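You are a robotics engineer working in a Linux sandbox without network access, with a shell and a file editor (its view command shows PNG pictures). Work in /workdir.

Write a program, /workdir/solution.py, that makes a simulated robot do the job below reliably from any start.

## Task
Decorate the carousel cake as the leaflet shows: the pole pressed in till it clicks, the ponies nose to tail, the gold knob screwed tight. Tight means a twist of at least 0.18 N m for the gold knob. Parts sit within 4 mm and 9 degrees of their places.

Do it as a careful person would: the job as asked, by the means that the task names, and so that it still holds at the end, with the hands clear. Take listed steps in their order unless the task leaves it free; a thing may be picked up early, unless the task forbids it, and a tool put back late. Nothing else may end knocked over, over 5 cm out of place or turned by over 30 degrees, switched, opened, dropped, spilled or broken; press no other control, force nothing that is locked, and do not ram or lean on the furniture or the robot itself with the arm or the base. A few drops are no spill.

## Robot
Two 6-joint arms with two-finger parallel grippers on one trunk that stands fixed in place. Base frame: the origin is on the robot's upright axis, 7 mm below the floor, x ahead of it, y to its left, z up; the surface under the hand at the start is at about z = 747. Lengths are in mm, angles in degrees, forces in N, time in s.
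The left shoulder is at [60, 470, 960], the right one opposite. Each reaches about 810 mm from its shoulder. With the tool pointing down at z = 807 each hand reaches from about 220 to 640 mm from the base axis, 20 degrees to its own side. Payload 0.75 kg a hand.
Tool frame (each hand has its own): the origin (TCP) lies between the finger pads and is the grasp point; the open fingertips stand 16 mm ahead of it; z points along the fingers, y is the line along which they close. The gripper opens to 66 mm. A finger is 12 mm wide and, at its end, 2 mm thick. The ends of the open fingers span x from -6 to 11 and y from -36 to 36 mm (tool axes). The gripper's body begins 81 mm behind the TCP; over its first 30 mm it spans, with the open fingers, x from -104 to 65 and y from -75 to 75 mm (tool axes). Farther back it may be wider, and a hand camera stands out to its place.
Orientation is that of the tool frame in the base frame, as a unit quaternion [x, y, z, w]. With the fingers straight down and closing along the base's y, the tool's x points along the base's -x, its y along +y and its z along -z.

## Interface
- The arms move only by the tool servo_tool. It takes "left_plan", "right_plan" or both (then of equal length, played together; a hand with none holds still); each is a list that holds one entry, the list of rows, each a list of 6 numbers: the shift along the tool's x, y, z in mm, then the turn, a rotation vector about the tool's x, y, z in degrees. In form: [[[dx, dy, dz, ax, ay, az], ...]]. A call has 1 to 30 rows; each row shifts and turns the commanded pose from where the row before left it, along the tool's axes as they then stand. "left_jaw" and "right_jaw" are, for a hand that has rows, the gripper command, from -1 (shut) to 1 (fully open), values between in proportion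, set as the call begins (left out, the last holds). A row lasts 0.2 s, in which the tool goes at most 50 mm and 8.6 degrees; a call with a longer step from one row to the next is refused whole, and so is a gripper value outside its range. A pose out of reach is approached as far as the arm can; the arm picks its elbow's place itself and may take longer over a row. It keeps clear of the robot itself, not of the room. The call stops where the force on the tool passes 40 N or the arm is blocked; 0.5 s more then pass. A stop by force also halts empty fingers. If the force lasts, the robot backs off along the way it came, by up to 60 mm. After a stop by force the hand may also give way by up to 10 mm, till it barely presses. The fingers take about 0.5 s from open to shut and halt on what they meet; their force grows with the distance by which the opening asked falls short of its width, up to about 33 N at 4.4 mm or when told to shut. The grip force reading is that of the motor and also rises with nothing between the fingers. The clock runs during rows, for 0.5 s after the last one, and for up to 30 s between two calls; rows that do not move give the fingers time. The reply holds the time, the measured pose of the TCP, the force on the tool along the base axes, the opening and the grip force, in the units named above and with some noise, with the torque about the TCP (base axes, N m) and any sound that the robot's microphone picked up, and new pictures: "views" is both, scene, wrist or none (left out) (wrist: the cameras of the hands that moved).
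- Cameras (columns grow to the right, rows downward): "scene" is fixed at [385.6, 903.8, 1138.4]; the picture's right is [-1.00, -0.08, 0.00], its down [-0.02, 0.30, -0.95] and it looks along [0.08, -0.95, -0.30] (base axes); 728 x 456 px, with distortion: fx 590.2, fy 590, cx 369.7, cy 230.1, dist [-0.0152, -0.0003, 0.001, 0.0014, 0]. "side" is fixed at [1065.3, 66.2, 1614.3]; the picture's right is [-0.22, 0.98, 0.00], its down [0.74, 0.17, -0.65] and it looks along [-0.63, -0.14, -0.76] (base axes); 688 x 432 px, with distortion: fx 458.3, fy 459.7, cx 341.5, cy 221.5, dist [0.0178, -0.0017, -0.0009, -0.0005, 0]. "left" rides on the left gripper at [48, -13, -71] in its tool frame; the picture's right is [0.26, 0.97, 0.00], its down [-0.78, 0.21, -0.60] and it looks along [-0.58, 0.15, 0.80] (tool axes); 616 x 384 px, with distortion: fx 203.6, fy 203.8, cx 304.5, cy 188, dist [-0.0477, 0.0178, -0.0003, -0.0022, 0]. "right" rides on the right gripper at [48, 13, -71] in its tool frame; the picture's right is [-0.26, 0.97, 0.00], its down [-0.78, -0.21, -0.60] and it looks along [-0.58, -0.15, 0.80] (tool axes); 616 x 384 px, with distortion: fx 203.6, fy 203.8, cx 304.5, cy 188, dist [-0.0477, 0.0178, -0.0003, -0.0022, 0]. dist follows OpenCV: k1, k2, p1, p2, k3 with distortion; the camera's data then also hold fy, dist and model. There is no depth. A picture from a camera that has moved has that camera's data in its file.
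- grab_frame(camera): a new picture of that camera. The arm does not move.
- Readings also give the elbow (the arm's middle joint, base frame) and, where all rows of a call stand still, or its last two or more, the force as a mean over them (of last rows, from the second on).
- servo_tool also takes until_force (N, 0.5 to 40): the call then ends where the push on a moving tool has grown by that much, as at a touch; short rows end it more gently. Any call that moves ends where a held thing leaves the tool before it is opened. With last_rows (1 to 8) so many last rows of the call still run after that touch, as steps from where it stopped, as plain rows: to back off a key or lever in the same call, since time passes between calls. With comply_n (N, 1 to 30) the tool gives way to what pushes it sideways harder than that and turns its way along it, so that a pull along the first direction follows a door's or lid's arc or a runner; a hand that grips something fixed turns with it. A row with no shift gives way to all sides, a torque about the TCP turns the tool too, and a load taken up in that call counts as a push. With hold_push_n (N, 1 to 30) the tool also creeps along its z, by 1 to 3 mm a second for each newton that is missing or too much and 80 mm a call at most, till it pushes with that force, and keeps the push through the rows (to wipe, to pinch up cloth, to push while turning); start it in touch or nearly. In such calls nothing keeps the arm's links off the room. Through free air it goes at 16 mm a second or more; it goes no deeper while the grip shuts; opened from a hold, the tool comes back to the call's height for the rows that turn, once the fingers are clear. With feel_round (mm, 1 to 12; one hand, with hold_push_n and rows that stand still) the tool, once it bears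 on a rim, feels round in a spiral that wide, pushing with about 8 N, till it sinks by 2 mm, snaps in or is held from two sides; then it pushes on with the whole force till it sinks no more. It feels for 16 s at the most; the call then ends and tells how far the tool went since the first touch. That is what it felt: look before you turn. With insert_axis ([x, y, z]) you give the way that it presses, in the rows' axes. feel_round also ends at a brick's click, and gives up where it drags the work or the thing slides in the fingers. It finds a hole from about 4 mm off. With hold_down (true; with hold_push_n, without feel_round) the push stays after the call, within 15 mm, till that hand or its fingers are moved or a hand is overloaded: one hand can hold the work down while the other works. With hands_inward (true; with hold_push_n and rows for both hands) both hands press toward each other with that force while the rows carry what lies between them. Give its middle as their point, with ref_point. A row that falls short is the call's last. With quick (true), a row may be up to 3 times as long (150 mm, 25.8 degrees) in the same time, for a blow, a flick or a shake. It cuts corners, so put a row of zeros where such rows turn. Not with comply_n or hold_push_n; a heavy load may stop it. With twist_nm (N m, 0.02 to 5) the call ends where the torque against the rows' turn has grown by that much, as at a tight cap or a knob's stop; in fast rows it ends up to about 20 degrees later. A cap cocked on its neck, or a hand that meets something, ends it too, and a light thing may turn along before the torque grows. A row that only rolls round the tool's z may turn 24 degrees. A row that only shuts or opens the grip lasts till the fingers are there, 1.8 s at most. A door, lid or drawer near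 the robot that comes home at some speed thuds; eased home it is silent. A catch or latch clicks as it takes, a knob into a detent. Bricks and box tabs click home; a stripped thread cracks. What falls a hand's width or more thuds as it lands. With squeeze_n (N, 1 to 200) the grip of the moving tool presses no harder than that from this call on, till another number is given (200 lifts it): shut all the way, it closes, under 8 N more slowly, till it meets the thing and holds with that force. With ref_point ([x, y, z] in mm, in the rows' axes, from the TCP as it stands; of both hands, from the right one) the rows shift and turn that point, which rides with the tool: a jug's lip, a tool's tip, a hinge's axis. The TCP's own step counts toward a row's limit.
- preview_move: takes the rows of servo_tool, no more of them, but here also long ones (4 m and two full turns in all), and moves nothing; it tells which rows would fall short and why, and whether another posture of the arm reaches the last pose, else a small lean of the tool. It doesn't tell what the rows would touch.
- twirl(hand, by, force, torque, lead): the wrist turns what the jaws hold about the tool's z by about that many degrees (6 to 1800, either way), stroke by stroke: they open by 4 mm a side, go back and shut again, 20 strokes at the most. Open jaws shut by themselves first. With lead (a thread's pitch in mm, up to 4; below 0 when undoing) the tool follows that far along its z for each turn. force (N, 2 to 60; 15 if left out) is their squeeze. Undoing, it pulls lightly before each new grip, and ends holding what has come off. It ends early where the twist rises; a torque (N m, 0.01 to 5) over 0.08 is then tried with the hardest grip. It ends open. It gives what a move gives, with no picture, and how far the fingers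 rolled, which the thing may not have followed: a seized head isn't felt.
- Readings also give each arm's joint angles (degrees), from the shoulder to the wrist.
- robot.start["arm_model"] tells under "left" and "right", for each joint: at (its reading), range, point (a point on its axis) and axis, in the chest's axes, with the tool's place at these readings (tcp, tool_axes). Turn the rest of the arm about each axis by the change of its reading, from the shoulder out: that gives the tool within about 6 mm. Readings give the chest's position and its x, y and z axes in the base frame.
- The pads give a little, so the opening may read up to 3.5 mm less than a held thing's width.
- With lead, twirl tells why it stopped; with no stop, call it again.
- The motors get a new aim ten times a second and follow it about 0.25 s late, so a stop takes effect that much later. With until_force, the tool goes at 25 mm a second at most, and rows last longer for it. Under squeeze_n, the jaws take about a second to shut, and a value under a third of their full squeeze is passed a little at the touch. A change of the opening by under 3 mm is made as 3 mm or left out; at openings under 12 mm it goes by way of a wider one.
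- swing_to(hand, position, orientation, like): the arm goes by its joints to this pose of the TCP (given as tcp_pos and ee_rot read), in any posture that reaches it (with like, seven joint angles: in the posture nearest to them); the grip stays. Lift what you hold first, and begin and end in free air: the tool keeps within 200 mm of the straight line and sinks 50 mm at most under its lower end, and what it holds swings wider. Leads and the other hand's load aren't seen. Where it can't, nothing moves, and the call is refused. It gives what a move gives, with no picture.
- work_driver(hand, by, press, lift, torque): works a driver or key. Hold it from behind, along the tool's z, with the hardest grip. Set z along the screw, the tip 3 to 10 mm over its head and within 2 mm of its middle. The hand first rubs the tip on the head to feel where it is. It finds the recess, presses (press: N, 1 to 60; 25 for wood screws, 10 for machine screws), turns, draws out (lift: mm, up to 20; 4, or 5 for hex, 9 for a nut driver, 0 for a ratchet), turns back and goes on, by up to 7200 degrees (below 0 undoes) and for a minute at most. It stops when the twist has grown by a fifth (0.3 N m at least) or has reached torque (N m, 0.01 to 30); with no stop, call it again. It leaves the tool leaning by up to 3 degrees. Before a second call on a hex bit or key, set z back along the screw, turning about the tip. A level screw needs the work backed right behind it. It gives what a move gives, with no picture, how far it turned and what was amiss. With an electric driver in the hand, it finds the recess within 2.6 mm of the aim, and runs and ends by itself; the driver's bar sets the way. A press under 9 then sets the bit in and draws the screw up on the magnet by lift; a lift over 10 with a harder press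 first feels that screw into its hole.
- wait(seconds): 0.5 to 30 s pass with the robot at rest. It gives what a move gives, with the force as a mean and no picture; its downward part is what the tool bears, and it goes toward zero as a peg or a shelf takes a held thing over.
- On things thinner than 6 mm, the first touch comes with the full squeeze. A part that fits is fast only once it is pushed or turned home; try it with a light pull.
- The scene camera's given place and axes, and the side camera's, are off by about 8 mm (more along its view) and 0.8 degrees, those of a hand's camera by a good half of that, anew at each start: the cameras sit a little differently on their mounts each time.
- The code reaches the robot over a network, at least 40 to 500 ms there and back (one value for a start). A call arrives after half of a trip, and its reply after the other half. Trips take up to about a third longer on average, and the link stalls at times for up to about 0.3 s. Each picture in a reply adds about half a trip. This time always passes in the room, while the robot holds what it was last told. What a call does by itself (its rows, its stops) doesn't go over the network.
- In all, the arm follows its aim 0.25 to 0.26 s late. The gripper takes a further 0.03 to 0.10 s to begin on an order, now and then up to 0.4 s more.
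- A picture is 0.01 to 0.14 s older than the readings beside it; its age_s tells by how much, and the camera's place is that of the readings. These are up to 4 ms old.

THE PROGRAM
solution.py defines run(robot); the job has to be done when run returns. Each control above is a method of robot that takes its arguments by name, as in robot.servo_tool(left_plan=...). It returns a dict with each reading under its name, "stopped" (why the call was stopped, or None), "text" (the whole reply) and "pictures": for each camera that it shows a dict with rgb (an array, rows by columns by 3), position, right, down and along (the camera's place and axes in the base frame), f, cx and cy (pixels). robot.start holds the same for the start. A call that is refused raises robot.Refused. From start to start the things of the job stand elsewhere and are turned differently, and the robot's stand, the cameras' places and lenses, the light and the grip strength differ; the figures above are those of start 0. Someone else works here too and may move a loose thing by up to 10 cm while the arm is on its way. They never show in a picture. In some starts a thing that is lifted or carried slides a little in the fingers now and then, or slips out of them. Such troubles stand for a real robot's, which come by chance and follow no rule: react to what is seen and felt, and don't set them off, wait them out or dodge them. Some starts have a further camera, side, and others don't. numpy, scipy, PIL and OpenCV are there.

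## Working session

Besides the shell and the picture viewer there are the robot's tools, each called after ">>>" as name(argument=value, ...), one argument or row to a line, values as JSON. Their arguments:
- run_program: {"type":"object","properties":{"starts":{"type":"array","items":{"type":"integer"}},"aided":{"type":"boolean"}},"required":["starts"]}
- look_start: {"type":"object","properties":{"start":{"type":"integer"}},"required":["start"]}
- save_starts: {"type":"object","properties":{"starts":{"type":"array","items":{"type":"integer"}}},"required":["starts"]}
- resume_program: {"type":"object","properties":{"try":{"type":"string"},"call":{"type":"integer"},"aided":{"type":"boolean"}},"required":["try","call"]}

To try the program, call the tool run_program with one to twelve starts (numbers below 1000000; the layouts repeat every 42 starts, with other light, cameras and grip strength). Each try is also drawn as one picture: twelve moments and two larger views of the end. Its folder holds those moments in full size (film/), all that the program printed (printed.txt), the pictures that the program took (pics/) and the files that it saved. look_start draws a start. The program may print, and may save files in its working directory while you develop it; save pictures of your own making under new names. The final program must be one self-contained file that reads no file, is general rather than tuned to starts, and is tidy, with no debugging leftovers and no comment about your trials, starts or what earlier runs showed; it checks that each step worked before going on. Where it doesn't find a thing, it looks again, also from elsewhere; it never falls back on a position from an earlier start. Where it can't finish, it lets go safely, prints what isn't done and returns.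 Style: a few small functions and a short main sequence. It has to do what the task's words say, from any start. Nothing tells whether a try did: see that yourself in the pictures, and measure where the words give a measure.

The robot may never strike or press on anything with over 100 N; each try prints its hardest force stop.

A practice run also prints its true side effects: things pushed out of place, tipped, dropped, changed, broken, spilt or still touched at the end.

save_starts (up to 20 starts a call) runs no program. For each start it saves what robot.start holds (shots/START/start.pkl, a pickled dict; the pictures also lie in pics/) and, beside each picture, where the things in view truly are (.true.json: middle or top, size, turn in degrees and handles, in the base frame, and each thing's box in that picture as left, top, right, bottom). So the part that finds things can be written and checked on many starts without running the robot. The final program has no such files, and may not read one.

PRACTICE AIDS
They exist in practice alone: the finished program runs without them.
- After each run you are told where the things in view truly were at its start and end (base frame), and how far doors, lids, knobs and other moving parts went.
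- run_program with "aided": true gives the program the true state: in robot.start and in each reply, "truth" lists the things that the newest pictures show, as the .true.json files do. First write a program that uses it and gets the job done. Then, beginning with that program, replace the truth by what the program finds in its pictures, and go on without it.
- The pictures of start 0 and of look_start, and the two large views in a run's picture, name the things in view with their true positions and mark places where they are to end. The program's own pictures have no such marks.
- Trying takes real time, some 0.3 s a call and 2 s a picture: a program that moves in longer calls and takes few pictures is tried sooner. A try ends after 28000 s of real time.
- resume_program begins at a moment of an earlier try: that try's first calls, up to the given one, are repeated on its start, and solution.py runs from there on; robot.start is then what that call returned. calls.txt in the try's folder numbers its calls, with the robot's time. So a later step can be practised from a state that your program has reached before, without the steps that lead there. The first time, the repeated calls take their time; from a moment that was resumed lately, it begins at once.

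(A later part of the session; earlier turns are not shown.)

View /workdir/tmp/a.png

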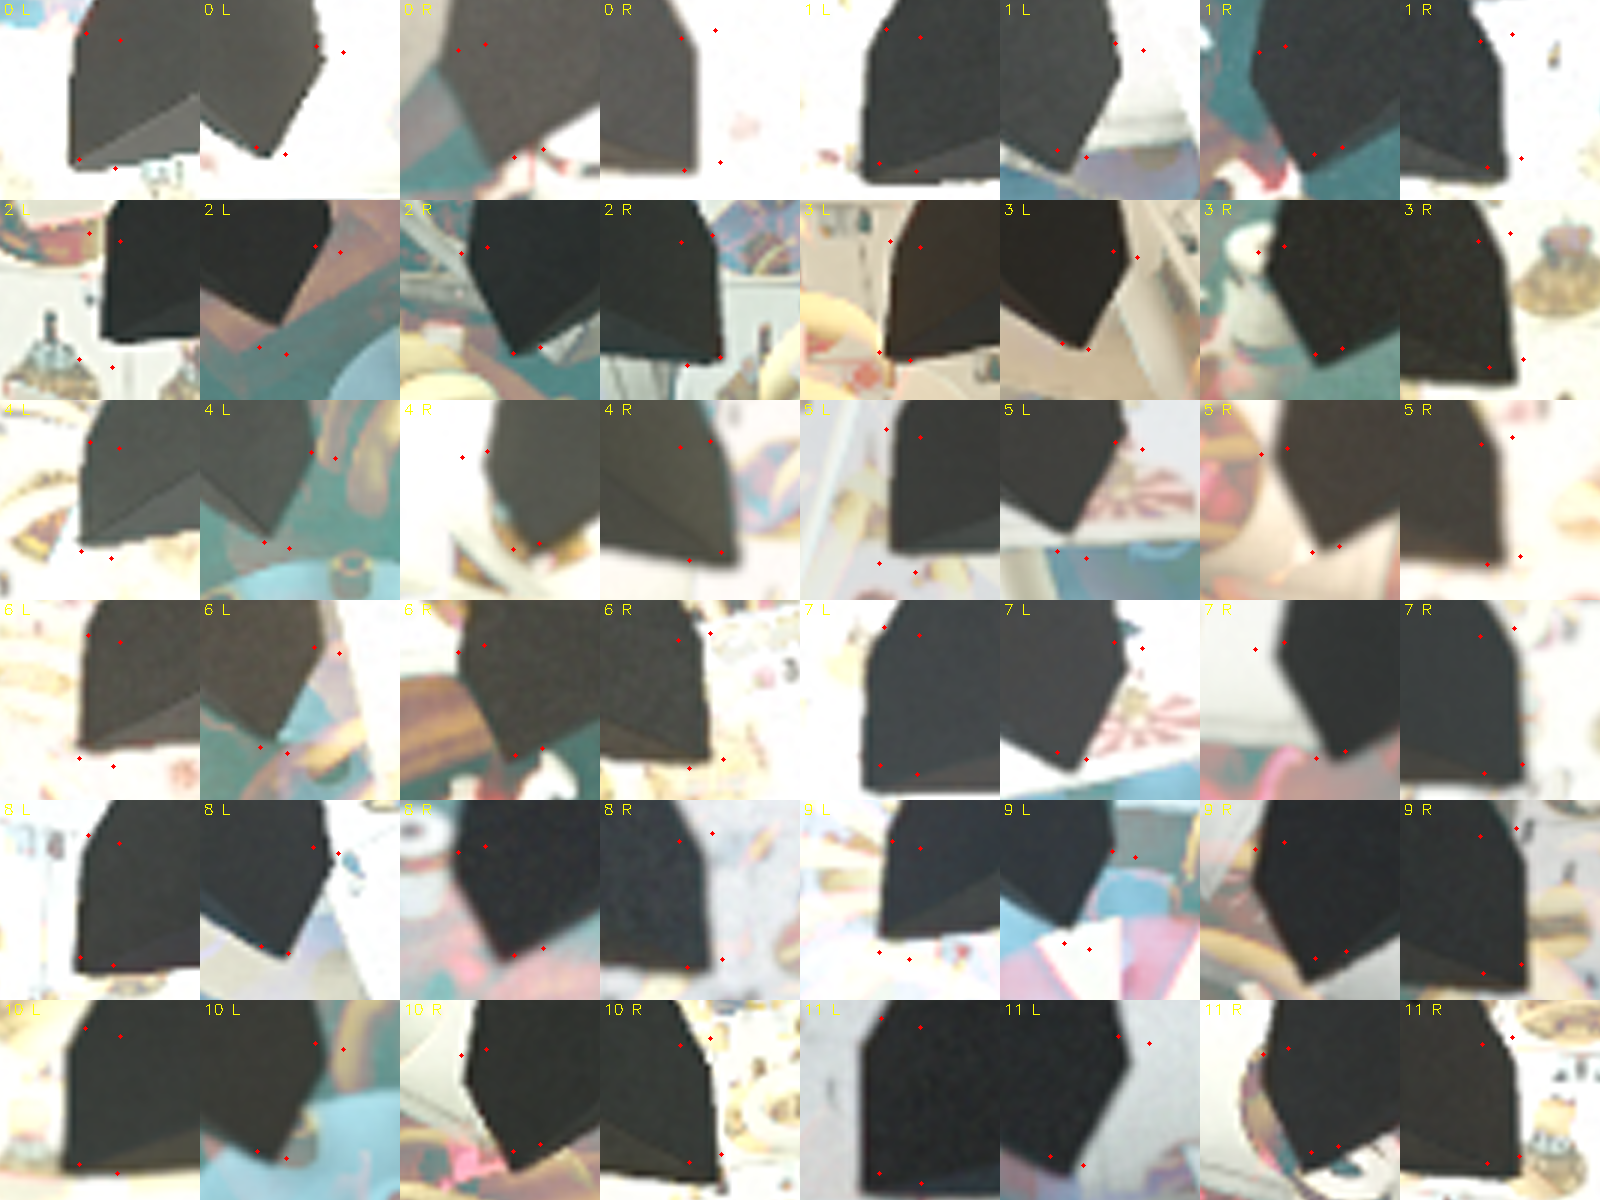

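```bash
cd /workdir && ls . src dev data runs && cat build.sh && wc -l src/* && cat src/a_geometry.py src/b_shapes.py
```

```text
.:
__pycache__
build.sh
data
dev
lay.py
mont.py
pics
runs
shots
solution.py
src
start0
tmp

data:
cal_0.npy
cal_1.npy
cal_10.npy
cal_11.npy
cal_2.npy
cal_3.npy
cal_4.npy
cal_5.npy
cal_6.npy
cal_7.npy
cal_8.npy
cal_9.npy
survey_0.pkl
survey_1.pkl
survey_10.pkl
survey_11.pkl
survey_2.pkl
survey_3.pkl
survey_4.pkl
survey_5.pkl
survey_6.pkl
survey_7.pkl
survey_8.pkl
survey_9.pkl

dev:
__pycache__
c1.py
c2.py
cal.py
cal2.py
dims.py
dims2.py
dims3.py
e1.py
e2.py
e3.py
e4.py
e5.py
fit1.py
kin.py
lib.py
plot.py
rect.py
sfm.py
stiff.py
t1.py
t2.py

runs:
003_start2
004_start2
005_start2
006_start0
007_start0
008_start0
009_start0
010_start0
010_start1
010_start2
010_start3
011_start10
011_start11
011_start4
011_start5
011_start6
011_start7
011_start8
011_start9

src:
a_geometry.py
b_shapes.py
b_shapes2.py
c_vision.py
d_arm.py
e_calibrate.py
#!/bin/bash
# build.sh [extra files]: solution.py = src/*.py + extras
cd /workdir; cat $(LC_ALL=C ls src/*.py) "$@" > solution.py; python -m py_compile solution.py && wc -l solution.py
  131 src/a_geometry.py
  109 src/b_shapes.py
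   94 src/b_shapes2.py
  165 src/c_vision.py
  112 src/d_arm.py
   58 src/e_calibrate.py
  669 total
"""Decorates the carousel cake as its leaflet shows.

The arms calibrate themselves from their hand cameras, find each part by fitting its shape to the pictures,
and set it in place while the other hand watches. Lengths are in mm, angles in degrees, poses are 4x4 matrices.
"""
from dataclasses import dataclass
from functools import cached_property, lru_cache
from itertools import combinations

import cv2
import numpy as np
from numpy.linalg import inv, norm
from scipy import ndimage
from scipy.spatial.transform import Rotation

# ---------------------------------------------------------------- poses and kinematics

UP = np.array([0.0, 0.0, 1.0])
UPPER_ARM, ELBOW_OFFSET, FOREARM, HAND = 300.0, 59.5, 300.0, 199.8
JOINT_LOW = np.array([-120, -60, 26, -150, 12, -166])
JOINT_HIGH = np.array([120, 66, 168, 150, 120, 166])


def sin(angle):
    return np.sin(np.radians(angle))


def cos(angle):
    return np.cos(np.radians(angle))


def atan2(y, x):
    return np.degrees(np.arctan2(y, x))


def wrap(angle, period=360):
    return (angle + period / 2) % period - period / 2


def unit(vectors):
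    return vectors / (norm(vectors, axis=-1, keepdims=True) + 1e-12)


def shift(x=0.0, y=0.0, z=0.0):
    pose = np.eye(4)
    pose[:3, 3] = x, y, z
    return pose


def turn(axis, angle):
    i, j = {"x": (1, 2), "y": (2, 0), "z": (0, 1)}[axis]
    pose = np.tile(np.eye(4), np.shape(angle) + (1, 1))
    pose[..., i, i] = pose[..., j, j] = cos(angle)
    pose[..., j, i], pose[..., i, j] = sin(angle), -sin(angle)
    return pose


def from_row(row):
    """The pose for a shift and a rotation vector."""
    pose = shift(*row[:3])
    pose[:3, :3] = cv2.Rodrigues(np.radians(row[3:6]))[0]
    return pose


def to_row(pose):
    return np.r_[pose[:3, 3], Rotation.from_matrix(pose[:3, :3]).as_rotvec(degrees=True)]


def apply(pose, points):
    return np.asarray(points, float) @ pose[:3, :3].T + pose[:3, 3]


def upright(point, yaw=0.0):
    return shift(*point) @ turn("z", yaw)


def yaw_of(pose):
    return atan2(pose[1, 0], pose[0, 0])


def tilt_of(pose):
    return atan2(norm(pose[:2, 2]), pose[2, 2])


def between(start, end, share):
    return start @ from_row(to_row(inv(start) @ end) * share)


def camera_pose(picture):
    pose = shift(*picture["position"])
    pose[:3, :3] = Rotation.from_matrix(np.c_[picture["right"], picture["down"], picture["along"]]).as_matrix()
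    return pose


def pointing(azimuth, lean, roll=0.0):
    """The tool pointing down, its fingers leaning toward the azimuth."""
    return turn("z", azimuth) @ turn("y", 180 - np.asarray(lean)) @ turn("z", roll)


def link_poses(shoulder, joints):
    """The poses of the forearm (at the elbow) and of the tool."""
    q = np.moveaxis(np.asarray(joints, float), -1, 0)
    elbow = (shift(*shoulder) @ turn("z", q[0]) @ turn("y", q[1]) @ shift(ELBOW_OFFSET, 0, UPPER_ARM)
             @ turn("y", q[2]) @ turn("z", q[3]))
    return elbow, elbow @ shift(z=FOREARM) @ turn("y", q[4]) @ turn("z", q[5]) @ shift(z=HAND)


def solve_joints(shoulder, tools):
    """The joint angles for one or many tool poses; NaN where they are out of reach."""
    wrist = tools[..., :3, 3] - HAND * tools[..., :3, 2] - shoulder
    upper, offset = np.hypot(UPPER_ARM, ELBOW_OFFSET), atan2(ELBOW_OFFSET, UPPER_ARM)
    stretch = ((wrist ** 2).sum(-1) - upper ** 2 - FOREARM ** 2) / (2 * upper * FOREARM)
    bend = np.degrees(np.arccos(np.where(abs(stretch) <= 1, stretch, np.nan)))
    waist = atan2(wrist[..., 1], wrist[..., 0])
    lift = (atan2(norm(wrist[..., :2], axis=-1), wrist[..., 2]) - offset
            - atan2(FOREARM * sin(bend), upper + FOREARM * stretch))
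    rest = np.swapaxes(turn("z", waist) @ turn("y", lift + bend + offset), -1, -2) @ tools
    return np.stack([waist, lift, bend + offset, atan2(rest[..., 1, 2], rest[..., 0, 2]),
                     atan2(norm(rest[..., :2, 2], axis=-1), rest[..., 2, 2]),
                     atan2(rest[..., 2, 1], -rest[..., 2, 0])], -1)


def joint_margin(joints):
    return np.nan_to_num(np.minimum(joints - JOINT_LOW, JOINT_HIGH - joints).min(-1), nan=-99)


def within_reach(shoulder, tool, reach):
    """The pose, drawn level toward the shoulder as far as the wrist needs to lie within that distance."""
    wrist = tool[:3, 3] - HAND * tool[:3, 2] - shoulder
    excess = norm(wrist[:2]) - np.sqrt(max(reach ** 2 - wrist[2] ** 2, 0))
    return shift(*-max(excess, 0) * unit(wrist[:2])) @ tool


# ---------------------------------------------------------------- shapes

# Mean and spread of each colour: log brightness, log red/green, log green/blue.
PALETTE = {
    "unknown": (4.6, 0.0, 0.0, 9, 9, 9),
    "table": (4.65, -0.42, 0.0, 0.40, 0.10, 0.07),
    "hand": (4.0, 0.0, 0.0, 0.45, 0.08, 0.10),
    "hole": (4.0, 0.1, 0.1, 0.60, 0.30, 0.30),
    "white": (5.4, 0.0, 0.03, 0.30, 0.06, 0.07),
    "gold": (4.3, 0.2, 0.75, 0.45, 0.20, 0.25),
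    "board": (4.7, 0.28, 0.82, 0.35, 0.08, 0.15),
    "ring": (5.1, 0.14, 0.38, 0.30, 0.08, 0.18),
    "wood": (4.9, 0.23, 0.42, 0.35, 0.08, 0.13),
    "yellow": (4.9, 0.12, 1.05, 0.35, 0.07, 0.25),
    "pink": (5.15, 0.33, -0.18, 0.35, 0.14, 0.08),
    "sugar": (5.35, 0.1, -0.05, 0.30, 0.18, 0.11),
    "brown": (4.35, 0.45, 0.5, 0.45, 0.15, 0.2),
    "red": (4.65, 1.05, -0.12, 0.40, 0.25, 0.12),
    "sky": (5.15, -0.27, -0.13, 0.25, 0.08, 0.05),
    "blue": (4.7, -0.55, -0.50, 0.45, 0.18, 0.15),
}
COLOUR = {name: index for index, name in enumerate(PALETTE)}
COLOUR_MEAN, COLOUR_SPREAD = np.hsplit(np.array(list(PALETTE.values()), np.float32), 2)


def circle(radius, z, sides=24, at=(0, 0), phase=0.0):
    angles = np.arange(sides) * 360 / sides + phase
    return np.c_[at[0] + radius * cos(angles), at[1] + radius * sin(angles), np.full(sides, z)]


def drum(colour, radius, low, high, top_radius=None, **how):
    return colour, circle(radius, low, **how), circle(top_radius or radius, high, **how)


def rectangle(x0, x1, y0, y1, z):
    return np.array([[x0, y0, z], [x1, y0, z], [x1, y1, z], [x0, y1, z]], float)


def box(colour, x0, x1, y0, y1, low, high):
    return colour, rectangle(x0, x1, y0, y1, low), rectangle(x0, x1, y0, y1, high)


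def plate(colour, thickness, *outline):
    """An upright plate with this outline in x and z."""
    return (colour, *(np.array([[x, side * thickness / 2, z] for x, z in outline]) for side in (-1, 1)))


class Shape:
    """Convex coloured solids, each spanned between two loops of points, with samples along their edges."""

    def __init__(self, solids, spacing=1.5):
        planes, edges, self.first_plane = [], [], []
        for _, low, high in solids:
            count, middle = len(low), (low.mean(0) + high.mean(0)) / 2
            corners = [(low[i], low[i - 1], high[i]) for i in range(count)] + [low[:3], high[:3]]
            normals = unit(np.array([np.cross(b - a, c - a) for a, b, c in corners]))
            anchors = np.array([corner[0] for corner in corners])
            normals *= np.sign((normals * (anchors - middle)).sum(1))[:, None]
            self.first_plane.append(len(planes))
            planes += list(np.c_[normals, (normals * anchors).sum(1)])
            for i in range(count):
                for a, b, other in ((low[i], low[i - 1], count), (high[i], high[i - 1], count + 1),
                                    (low[i], high[i], (i + 1) % count)):
                    steps = int(norm(b - a) / spacing) + 1
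                    edges += [(a + (b - a) * (k + 0.5) / steps, unit(b - a), normals[i], normals[other])
                              for k in range(steps)]
        self.planes = np.array(planes, np.float32)
        self.points, self.tangents, *self.faces = np.array(edges).transpose(1, 0, 2)
        self.colours = np.array([COLOUR[solid[0]] for solid in solids])
        self.middle = (self.points.min(0) + self.points.max(0)) / 2
        self.radius = norm(self.points - self.middle, axis=1).max() + spacing

    def cast(self, origin, rays):
        """For each ray the distance to the first solid that it meets, and that solid's colour."""
        distance, colour = np.full(len(rays), np.inf), np.zeros(len(rays), int)
        near = norm(np.cross(self.middle - origin, rays), axis=1) < self.radius
        if near.any():
            slope = rays[near].astype(np.float32) @ self.planes[:, :3].T + np.float32(1e-12)
            reach = (self.planes[:, 3] - self.planes[:, :3] @ origin.astype(np.float32)) / slope
            enter = np.maximum.reduceat(np.where(slope < 0, reach, 0), self.first_plane, axis=1)
            leave = np.minimum.reduceat(np.where(slope > 0, reach, np.inf), self.first_plane, axis=1)
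            enter[enter > leave] = np.inf
            distance[near], colour[near] = enter.min(1), self.colours[enter.argmin(1)]
        return distance, colour

    def top_view(self, pose, step):
        """Seen from above on a grid round the pose: the points met (NaN heights beside it) and their colours."""
        size = (self.radius + norm(self.middle)) // step + 4
        grid = np.dstack(np.meshgrid(*[np.arange(-size, size + 1) * step] * 2, 0.0, indexing="ij")) + pose[:3, 3]
        eye = pose[:3, 3] + 2e4 * UP
        rays = unit(grid.reshape(-1, 3) - eye)
        distance, colour = self.cast(apply(inv(pose), eye), rays @ pose[:3, :3])
        grid[..., 2] = np.where(distance < np.inf, eye[2] + distance * rays[:, 2], np.nan).reshape(grid.shape[:2])
        return grid, colour.reshape(grid.shape[:2])

    @cached_property
    def cloud(self):
        """Points on its edges and upper faces."""
        step = 4 + self.radius / 60
        points = np.r_[self.points, self.top_view(np.eye(4), step)[0].reshape(-1, 3)]
        points = points[np.isfinite(points[:, 2])]
        return points[np.unique(points // step, axis=0, return_index=True)[1]]

    def gaps(self, points):
        """How far at least each point lies outside each solid."""
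        heights = points.astype(np.float32) @ self.planes[:, :3].T - self.planes[:, 3]
        return np.maximum.reduceat(heights, self.first_plane, axis=1)
```

```bash
cd /workdir && cat src/b_shapes2.py src/c_vision.py
```

```text
@lru_cache(maxsize=None)
def hand_shape(opening, camera_side=0):
    """The fingers, the gripper and the wrist in the tool's frame; with a side, the hand camera too."""
    solids = []
    for side in (-1, 1):
        loops = [rectangle(x0, x1, side * (opening / 2 + inner), side * (opening / 2 + outer), z)
                 for x0, x1, inner, outer, z in ((-3, 7.5, 0, 2.5, 16), (-8.5, 13, 0, 8, 0), (-28, 31, 4, 25, -45),
                                                 (-24, 24, 5, 26, -81))]
        solids += lofted("hand", loops)
    solids += [box("hand", -36, 32, -75, 75, -104, -81), box("hand", -45, 28, -38, 38, -235, -104),
               box("hand", -120, -70, -25, 25, -140, -88), box("hand", -70, -45, -22, 22, -140, -112)]
    if camera_side:
        solids.append(box("hand", 32, 68, -25 * camera_side, -camera_side, -88, -70))
    return Shape(solids, spacing=12)


def lofted(colour, loops):
    return [(colour, low, high) for low, high in zip(loops, loops[1:])]


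def cake_shape():
    solids = [drum("board", 142, 0, BOARD, sides=48), drum("white", 11.5, 70, 90), drum("hole", 5.4, 90, 90.05)]
    solids += lofted("unknown", [circle(r, z) for r, z in ((101, BOARD), (101, 44), (94, 62), (84, 75), (68, 83))])
    for ring in RINGS:
        solids += [drum("ring", 17.7, BOARD, 16.5, at=ring, sides=12),
                   drum("board", 13.1, 16.5, 16.55, at=ring, sides=12)]
    return Shape(solids)


def deck_shape():
    return Shape([drum("sky", 74, 0, 4, sides=48), drum("sky", 12, 4, 16), drum("hole", 5.5, 16, 16.05)]
                 + [drum("gold", 7.1, 4, 17, at=socket, sides=16) for socket in SOCKETS])


def canopy_shape():
    solids = [drum("white", 78, 0, 7.5, sides=32), drum("white", 78, 7.5, 21.7, 12, sides=32),
              drum("white", 12, 21.7, 36), drum("hole", 5.5, 36, 36.05)]
    section = [[12.05, 0, 21.75], [78.05, 0, 7.55], [78.05, 0, 0], [12.05, 0, 0]]
    for stripe in range(0, 360, 45):
        solids += lofted("red", [apply(turn("z", stripe + angle), section) for angle in (0, 11.25, 22.5)])
    return Shape(solids)


def pony_shape():
    return Shape([
        drum("gold", 2.45, 0, 80, sides=12),
        plate("sugar", 11, (-16, 42.5), (-12.4, 46.4), (8.5, 46.2), (12, 42.5), (12.6, 35), (9.4, 33), (-12, 32.8),
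              (-14.8, 35)),
        plate("sugar", 8.3, (-15.2, 35.8), (-9.6, 31.7), (-15.7, 24.1), (-18.6, 25.1)),
        plate("sugar", 8.3, (8.1, 32.1), (13.3, 35.1), (17.2, 26.8), (15, 25.2)),
        plate("sugar", 8.1, (4, 45.3), (12.8, 40), (16, 55), (12, 59.8)),
        plate("sugar", 8.1, (12.8, 61.3), (21.7, 51.3), (20.2, 48), (12.8, 52.8)),
        plate("red", 11.9, (-6.7, 47), (4.4, 47), (3.3, 39), (-5.5, 39)),
        plate("brown", 5, (-15.7, 45.4), (-21.2, 42), (-20.8, 33.7), (-14.9, 34.5)),
        plate("brown", 5, (2.7, 47), (8.5, 58.5), (11.5, 58.5), (6, 47))])


def meringue_shape(colour):
    return Shape(lofted(colour, [circle(r, z, 16) for r, z in ((11.7, 0), (12, 7), (11.1, 14), (6.2, 21), (0.8, 28))]))


@dataclass(eq=False)
class Kind:
    """A sort of thing, and how it is handled. Its frame has the origin at the middle of its foot."""
    name: str
    shape: Shape
    period: float = 0       # the least turn after which it looks the same; 0 if it is round
    grips: tuple = ()       # the heights at which it may be gripped, the best first
    width: float = 0        # its width there
    squeeze: float = 200


BOARD = 13.8
RINGS = circle(122.4, BOARD, 8, phase=22.5)
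SOCKETS = circle(54, 4, 6)
RACK_HOLES = [(x, y, 4) for x in (-28, 28) for y in (78, 0, -78)]

CAKE = Kind("cake", cake_shape(), 45)
LEAFLET = Kind("leaflet", Shape([plate("white", 422, (0, 0), (154, 267), (157, 265), (4, 0))], spacing=6), 360)
RACK = Kind("rack", Shape([box("wood", -48, 48, -108.5, 108.5, 0, 19)], spacing=3), 180)
BLOCK = Kind("block", Shape([box("wood", -55, 55, -26, 26, 0, 31)], spacing=3), 180)
PINK_MERINGUE = Kind("pink meringue", meringue_shape("pink"), 0, (11,), 24, 5)
YELLOW_MERINGUE = Kind("yellow meringue", meringue_shape("yellow"), 0, (11,), 24, 5)
POLE = Kind("pole", Shape([drum("white", 5, 0, 170), drum("white", 12, 22, 34)]), 0, (46, 60, 80, 150), 10)
DECK = Kind("deck", deck_shape(), 60, (12.5,), 24)
BARREL = Kind("barrel", Shape([drum("white", 15, 0, 72), drum("hole", 5.5, -0.05, 72.05)]
                              + [drum("gold", 15.1, z - 1.3, z + 1.3) for z in (6.5, 36, 65.5)]), 0, (56, 44), 30)
PONY = Kind("pony", pony_shape(), 360, (71.5,), 5)
CANOPY = Kind("canopy", canopy_shape(), 45, (29.5,), 24)
KNOB = Kind("knob", Shape([drum("gold", 13.8, 0, 13.5), drum("gold", 8, 13.5, 27.5)]), 0, (8.5,), 27)
FLAG = Kind("flag", Shape([drum("white", 2.5, 0, 54, sides=12), plate("blue", 2, (2, 34), (27, 44), (2, 54))]),
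            360, (44,), 5)


# ---------------------------------------------------------------- seeing

class View:
    """One picture of a hand camera; pose is the camera's, blockers are the robot's shapes with their poses."""

    def __init__(self, picture, pose, blockers, cast=(0.0, 0.0, 0.0)):
        self.rgb, self.pose, self.blockers = picture["rgb"], pose, blockers
        self.focus = np.array([picture["f"], picture.get("fy", picture["f"])])
        self.centre = np.array([picture["cx"], picture["cy"]])
        self.lens = np.array(picture.get("dist", np.zeros(5)), float)
        self.cast = np.array(cast, np.float32)

    def project(self, points):
        return self.project_local((points - self.pose[:3, 3]) @ self.pose[:3, :3])

    def project_local(self, points):
        depth = np.maximum(points[..., 2], 0.3 * norm(points, axis=-1))
        x, y = points[..., 0] / depth, points[..., 1] / depth
        k1, k2, p1, p2, k3 = self.lens
        square = x * x + y * y
        gain = 1 + square * (k1 + square * (k2 + square * k3))
        return np.stack([x * gain + 2 * p1 * x * y + p2 * (square + 2 * x * x),
                         y * gain + 2 * p2 * x * y + p1 * (square + 2 * y * y)], -1) * self.focus + self.centre

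    def shows(self, pixels, border=4):
        return ((pixels > border) & (pixels < np.array(self.rgb.shape[1::-1]) - 1 - border)).all(-1)

    def sample(self, pixels):
        """The picture's values at a two-dimensional array of pixels."""
        return cv2.remap(self.rgb, pixels.astype(np.float32), None, cv2.INTER_LINEAR,
                         borderMode=cv2.BORDER_REPLICATE).astype(np.float32)

    def tones(self, pixels):
        """Like sample, in the palette's terms."""
        mix = np.array([[1 / 3, 1, 0], [1 / 3, -1, 1], [1 / 3, 0, -1]], np.float32)
        return np.log(self.sample(pixels) + 12) @ mix - self.cast


def colour_misfit(tones, colour):
    return (((tones - COLOUR_MEAN[colour]) / COLOUR_SPREAD[colour]) ** 2).sum(-1)


def likeness(tones, colour):
    return 1 / (1 + (colour_misfit(tones, colour) / 12) ** 2)


def trace(view, bodies, points, table):
    """Distance and colour of what the camera sees toward each point, among the bodies (shape, pose)."""
    origin = view.pose[:3, 3]
    rays = unit(points - origin)
    distance = (table - origin[2]) / np.minimum(rays[:, 2], -1e-6)
    behind = norm((origin + rays * distance[:, None] - points)[:, :2], axis=1)
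    colour = np.where(behind < 120, COLOUR["table"], COLOUR["unknown"])
    distance += 20
    for shape, pose in bodies + view.blockers:
        reach, tint = shape.cast((origin - pose[:3, 3]) @ pose[:3, :3], rays @ pose[:3, :3])
        colour, distance = np.where(reach < distance, tint, colour), np.minimum(reach, distance)
    return distance, colour


class Outline:
    """The colour edges that a shape at a pose should show in a view."""

    def __init__(self, view, shape, pose, others, table, most=260):
        self.view = view
        sight = shape.points - apply(inv(pose), view.pose[:3, 3])
        rim = (sight * shape.faces[0]).sum(1) * (sight * shape.faces[1]).sum(1) < 0
        pixels = view.project(apply(pose, shape.points))
        chosen = np.flatnonzero(rim & view.shows(pixels))
        chosen = chosen[np.sort(np.unique(pixels[chosen] // 2 @ [1, 1000], return_index=True)[1])]
        chosen = chosen[::len(chosen) // (3 * most) + 1]
        points, depth = apply(pose, shape.points[chosen]), norm(sight[chosen], axis=1)
        tangents = shape.tangents[chosen] @ pose[:3, :3].T
        aside = unit(np.cross(points - view.pose[:3, 3], tangents)) * depth[:, None] * 1.4 / view.focus[0]
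        reach, colours = trace(view, others + [(shape, pose)], np.r_[points - aside, points + aside,
                                                                     points - aside / 8, points + aside / 8], table)
        reach, colours = reach.reshape(4, -1), colours.reshape(4, -1)
        by_hand = (colours == COLOUR["hand"]) & (reach < depth + 3)
        colours = np.where(colours == COLOUR["hand"], COLOUR["unknown"], colours)
        good = ((colours[0] != colours[1]) & (colours[:2] == colours[2:]).all(0) & ~by_hand.any(0)
                & (reach[2:].max(0) > depth - 1))
        good = np.flatnonzero(good)[::good.sum() // most + 1]
        normals = unit(view.project(points + 0.1 * tangents) - pixels[chosen]) @ [[0, 1], [-1, 0]]
        normals *= np.sign((normals * (view.project(points + aside) - pixels[chosen])).sum(1))[:, None]
        self.points, self.normals, self.colours = shape.points[chosen][good], normals[good], colours[:2, good]

    def pixels(self, pose):
        return self.view.project(apply(pose, self.points))

    def strength(self, pixels, gap):
        """How much the picture looks like each edge at these pixels (tries by edges by 2), from 0 to 1."""
        first, second = self.colours
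        before, after = (self.view.tones(pixels + side * gap * self.normals) for side in (-1, 1))
        swapped = (np.sqrt(colour_misfit(after, first)) + np.sqrt(colour_misfit(before, second))
                   - np.sqrt(colour_misfit(before, first)) - np.sqrt(colour_misfit(after, second)))
        contrast = np.tanh(norm(before - after, axis=-1) / 0.2)
        return likeness(before, first) * likeness(after, second) * contrast * np.clip(swapped / 2.5, 0, 1)

    def measure(self, pose, span):
        """For each edge: how far along its normal it is seen, how clearly, and which side is the brighter."""
        steps = np.arange(-span - 2, span + 2.1, 0.5)
        pixels = self.pixels(pose) + steps[:, None, None] * self.normals
        score = self.strength(pixels, 1.5)
        values = ndimage.gaussian_filter1d(self.view.sample(pixels), 1.2, axis=0, order=1, mode="nearest")
        slope = norm(values, axis=-1)
        peak = (slope >= np.roll(slope, 1, 0)) & (slope > np.roll(slope, -1, 0)) & (abs(steps) <= span)[:, None]
        best = (score * peak * np.sqrt(slope) * np.exp(-0.5 * (steps[:, None] / span) ** 2)).argmax(0)
        each = np.arange(len(best))
        left, top, right = (slope[best + k, each] for k in (-1, 0, 1))
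        offset = steps[best] + 0.25 * np.clip((right - left) / (2 * top - left - right + 1e-6), -1, 1)
        return offset, (score * peak)[best, each], np.tanh(values[best, each].sum(1) / 10)


def search_pose(outlines, posed, guess, spread, rng):
    """Random search, narrowing round by round, for the change of pose that lays the outlines on edges."""
    for scale, gap in ((1.0, 3.0), (0.45, 2.0), (0.2, 1.5)):
        tries = guess + np.r_[np.zeros((1, 6)), rng.normal(size=(350, 6))] * spread * scale
        poses = np.array([posed(change) for change in tries])
        score = -0.004 * ((tries / spread) ** 2).sum(1) * sum(len(outline.points) for outline in outlines)
        for outline in outlines:
            points = outline.points @ poses[:, :3, :3].transpose(0, 2, 1) + poses[:, None, :3, 3]
            score += outline.strength(outline.view.project(points), gap).sum(1)
        guess = tries[score.argmax()]
    return guess


def refine_pose(outlines, posed, guess, spread, span):
    """One robust least-squares step; each view may also be shifted a little and its bright things swollen."""
    matrix, vector, hits = np.diag(spread ** -2.0), -guess / spread ** 2, []
    for outline in outlines:
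        offset, clarity, brighter = outline.measure(posed(guess), span)
        base = outline.pixels(posed(guess))
        slopes = [((outline.pixels(posed(guess + 0.01 * axis)) - base) * outline.normals).sum(1) / 0.01
                  for axis in np.eye(6)]
        slopes = np.c_[np.transpose(slopes), outline.normals, brighter]
        weight = clarity / (1 + (2.5 * offset / span) ** 2) / 0.7 ** 2
        full, pull = slopes.T @ (slopes * weight[:, None]), slopes.T @ (weight * offset)
        leak = full[:6, 6:] @ inv(full[6:, 6:] + np.eye(3) / 0.3 ** 2)
        matrix, vector = matrix + full[:6, :6] - leak @ full[6:, :6], vector + pull[:6] - leak @ pull[6:]
        hits += list((clarity > 0.15) & (abs(offset) < 1.3))
    return guess + np.linalg.solve(matrix, vector), inv(matrix), np.sum(hits) / (len(hits) + 4)


def fit_shape(shape, pose, spread, views, others, table, frame=None):
    """Fit a shape to the views near a pose. spread: how far it may lie off, along and about the frame's axes.

    Gives the pose, the share of its edges that were seen there, and the covariance in the frame's axes.
    """
    frame = upright(pose[:3, 3]) if frame is None else frame
    spread, local = np.maximum(spread, 1e-3), inv(frame) @ pose
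    guess, covariance, seen, rng = np.zeros(6), np.diag(spread ** 2), 0.0, np.random.default_rng(0)

    def posed(change):
        return frame @ from_row(change) @ local

    for spans in ((), (4, 3, 3), (2.5, 2, 2, 2)):
        outlines = [Outline(view, shape, posed(guess), others, table, 260 if spans else 90) for view in views]
        outlines = [outline for outline in outlines if len(outline.points) > 5]
        if not spans:
            guess = search_pose(outlines, posed, guess, spread, rng)
        for span in spans:
            guess, covariance, seen = refine_pose(outlines, posed, guess, spread, span)
    return posed(guess), seen, covariance
```

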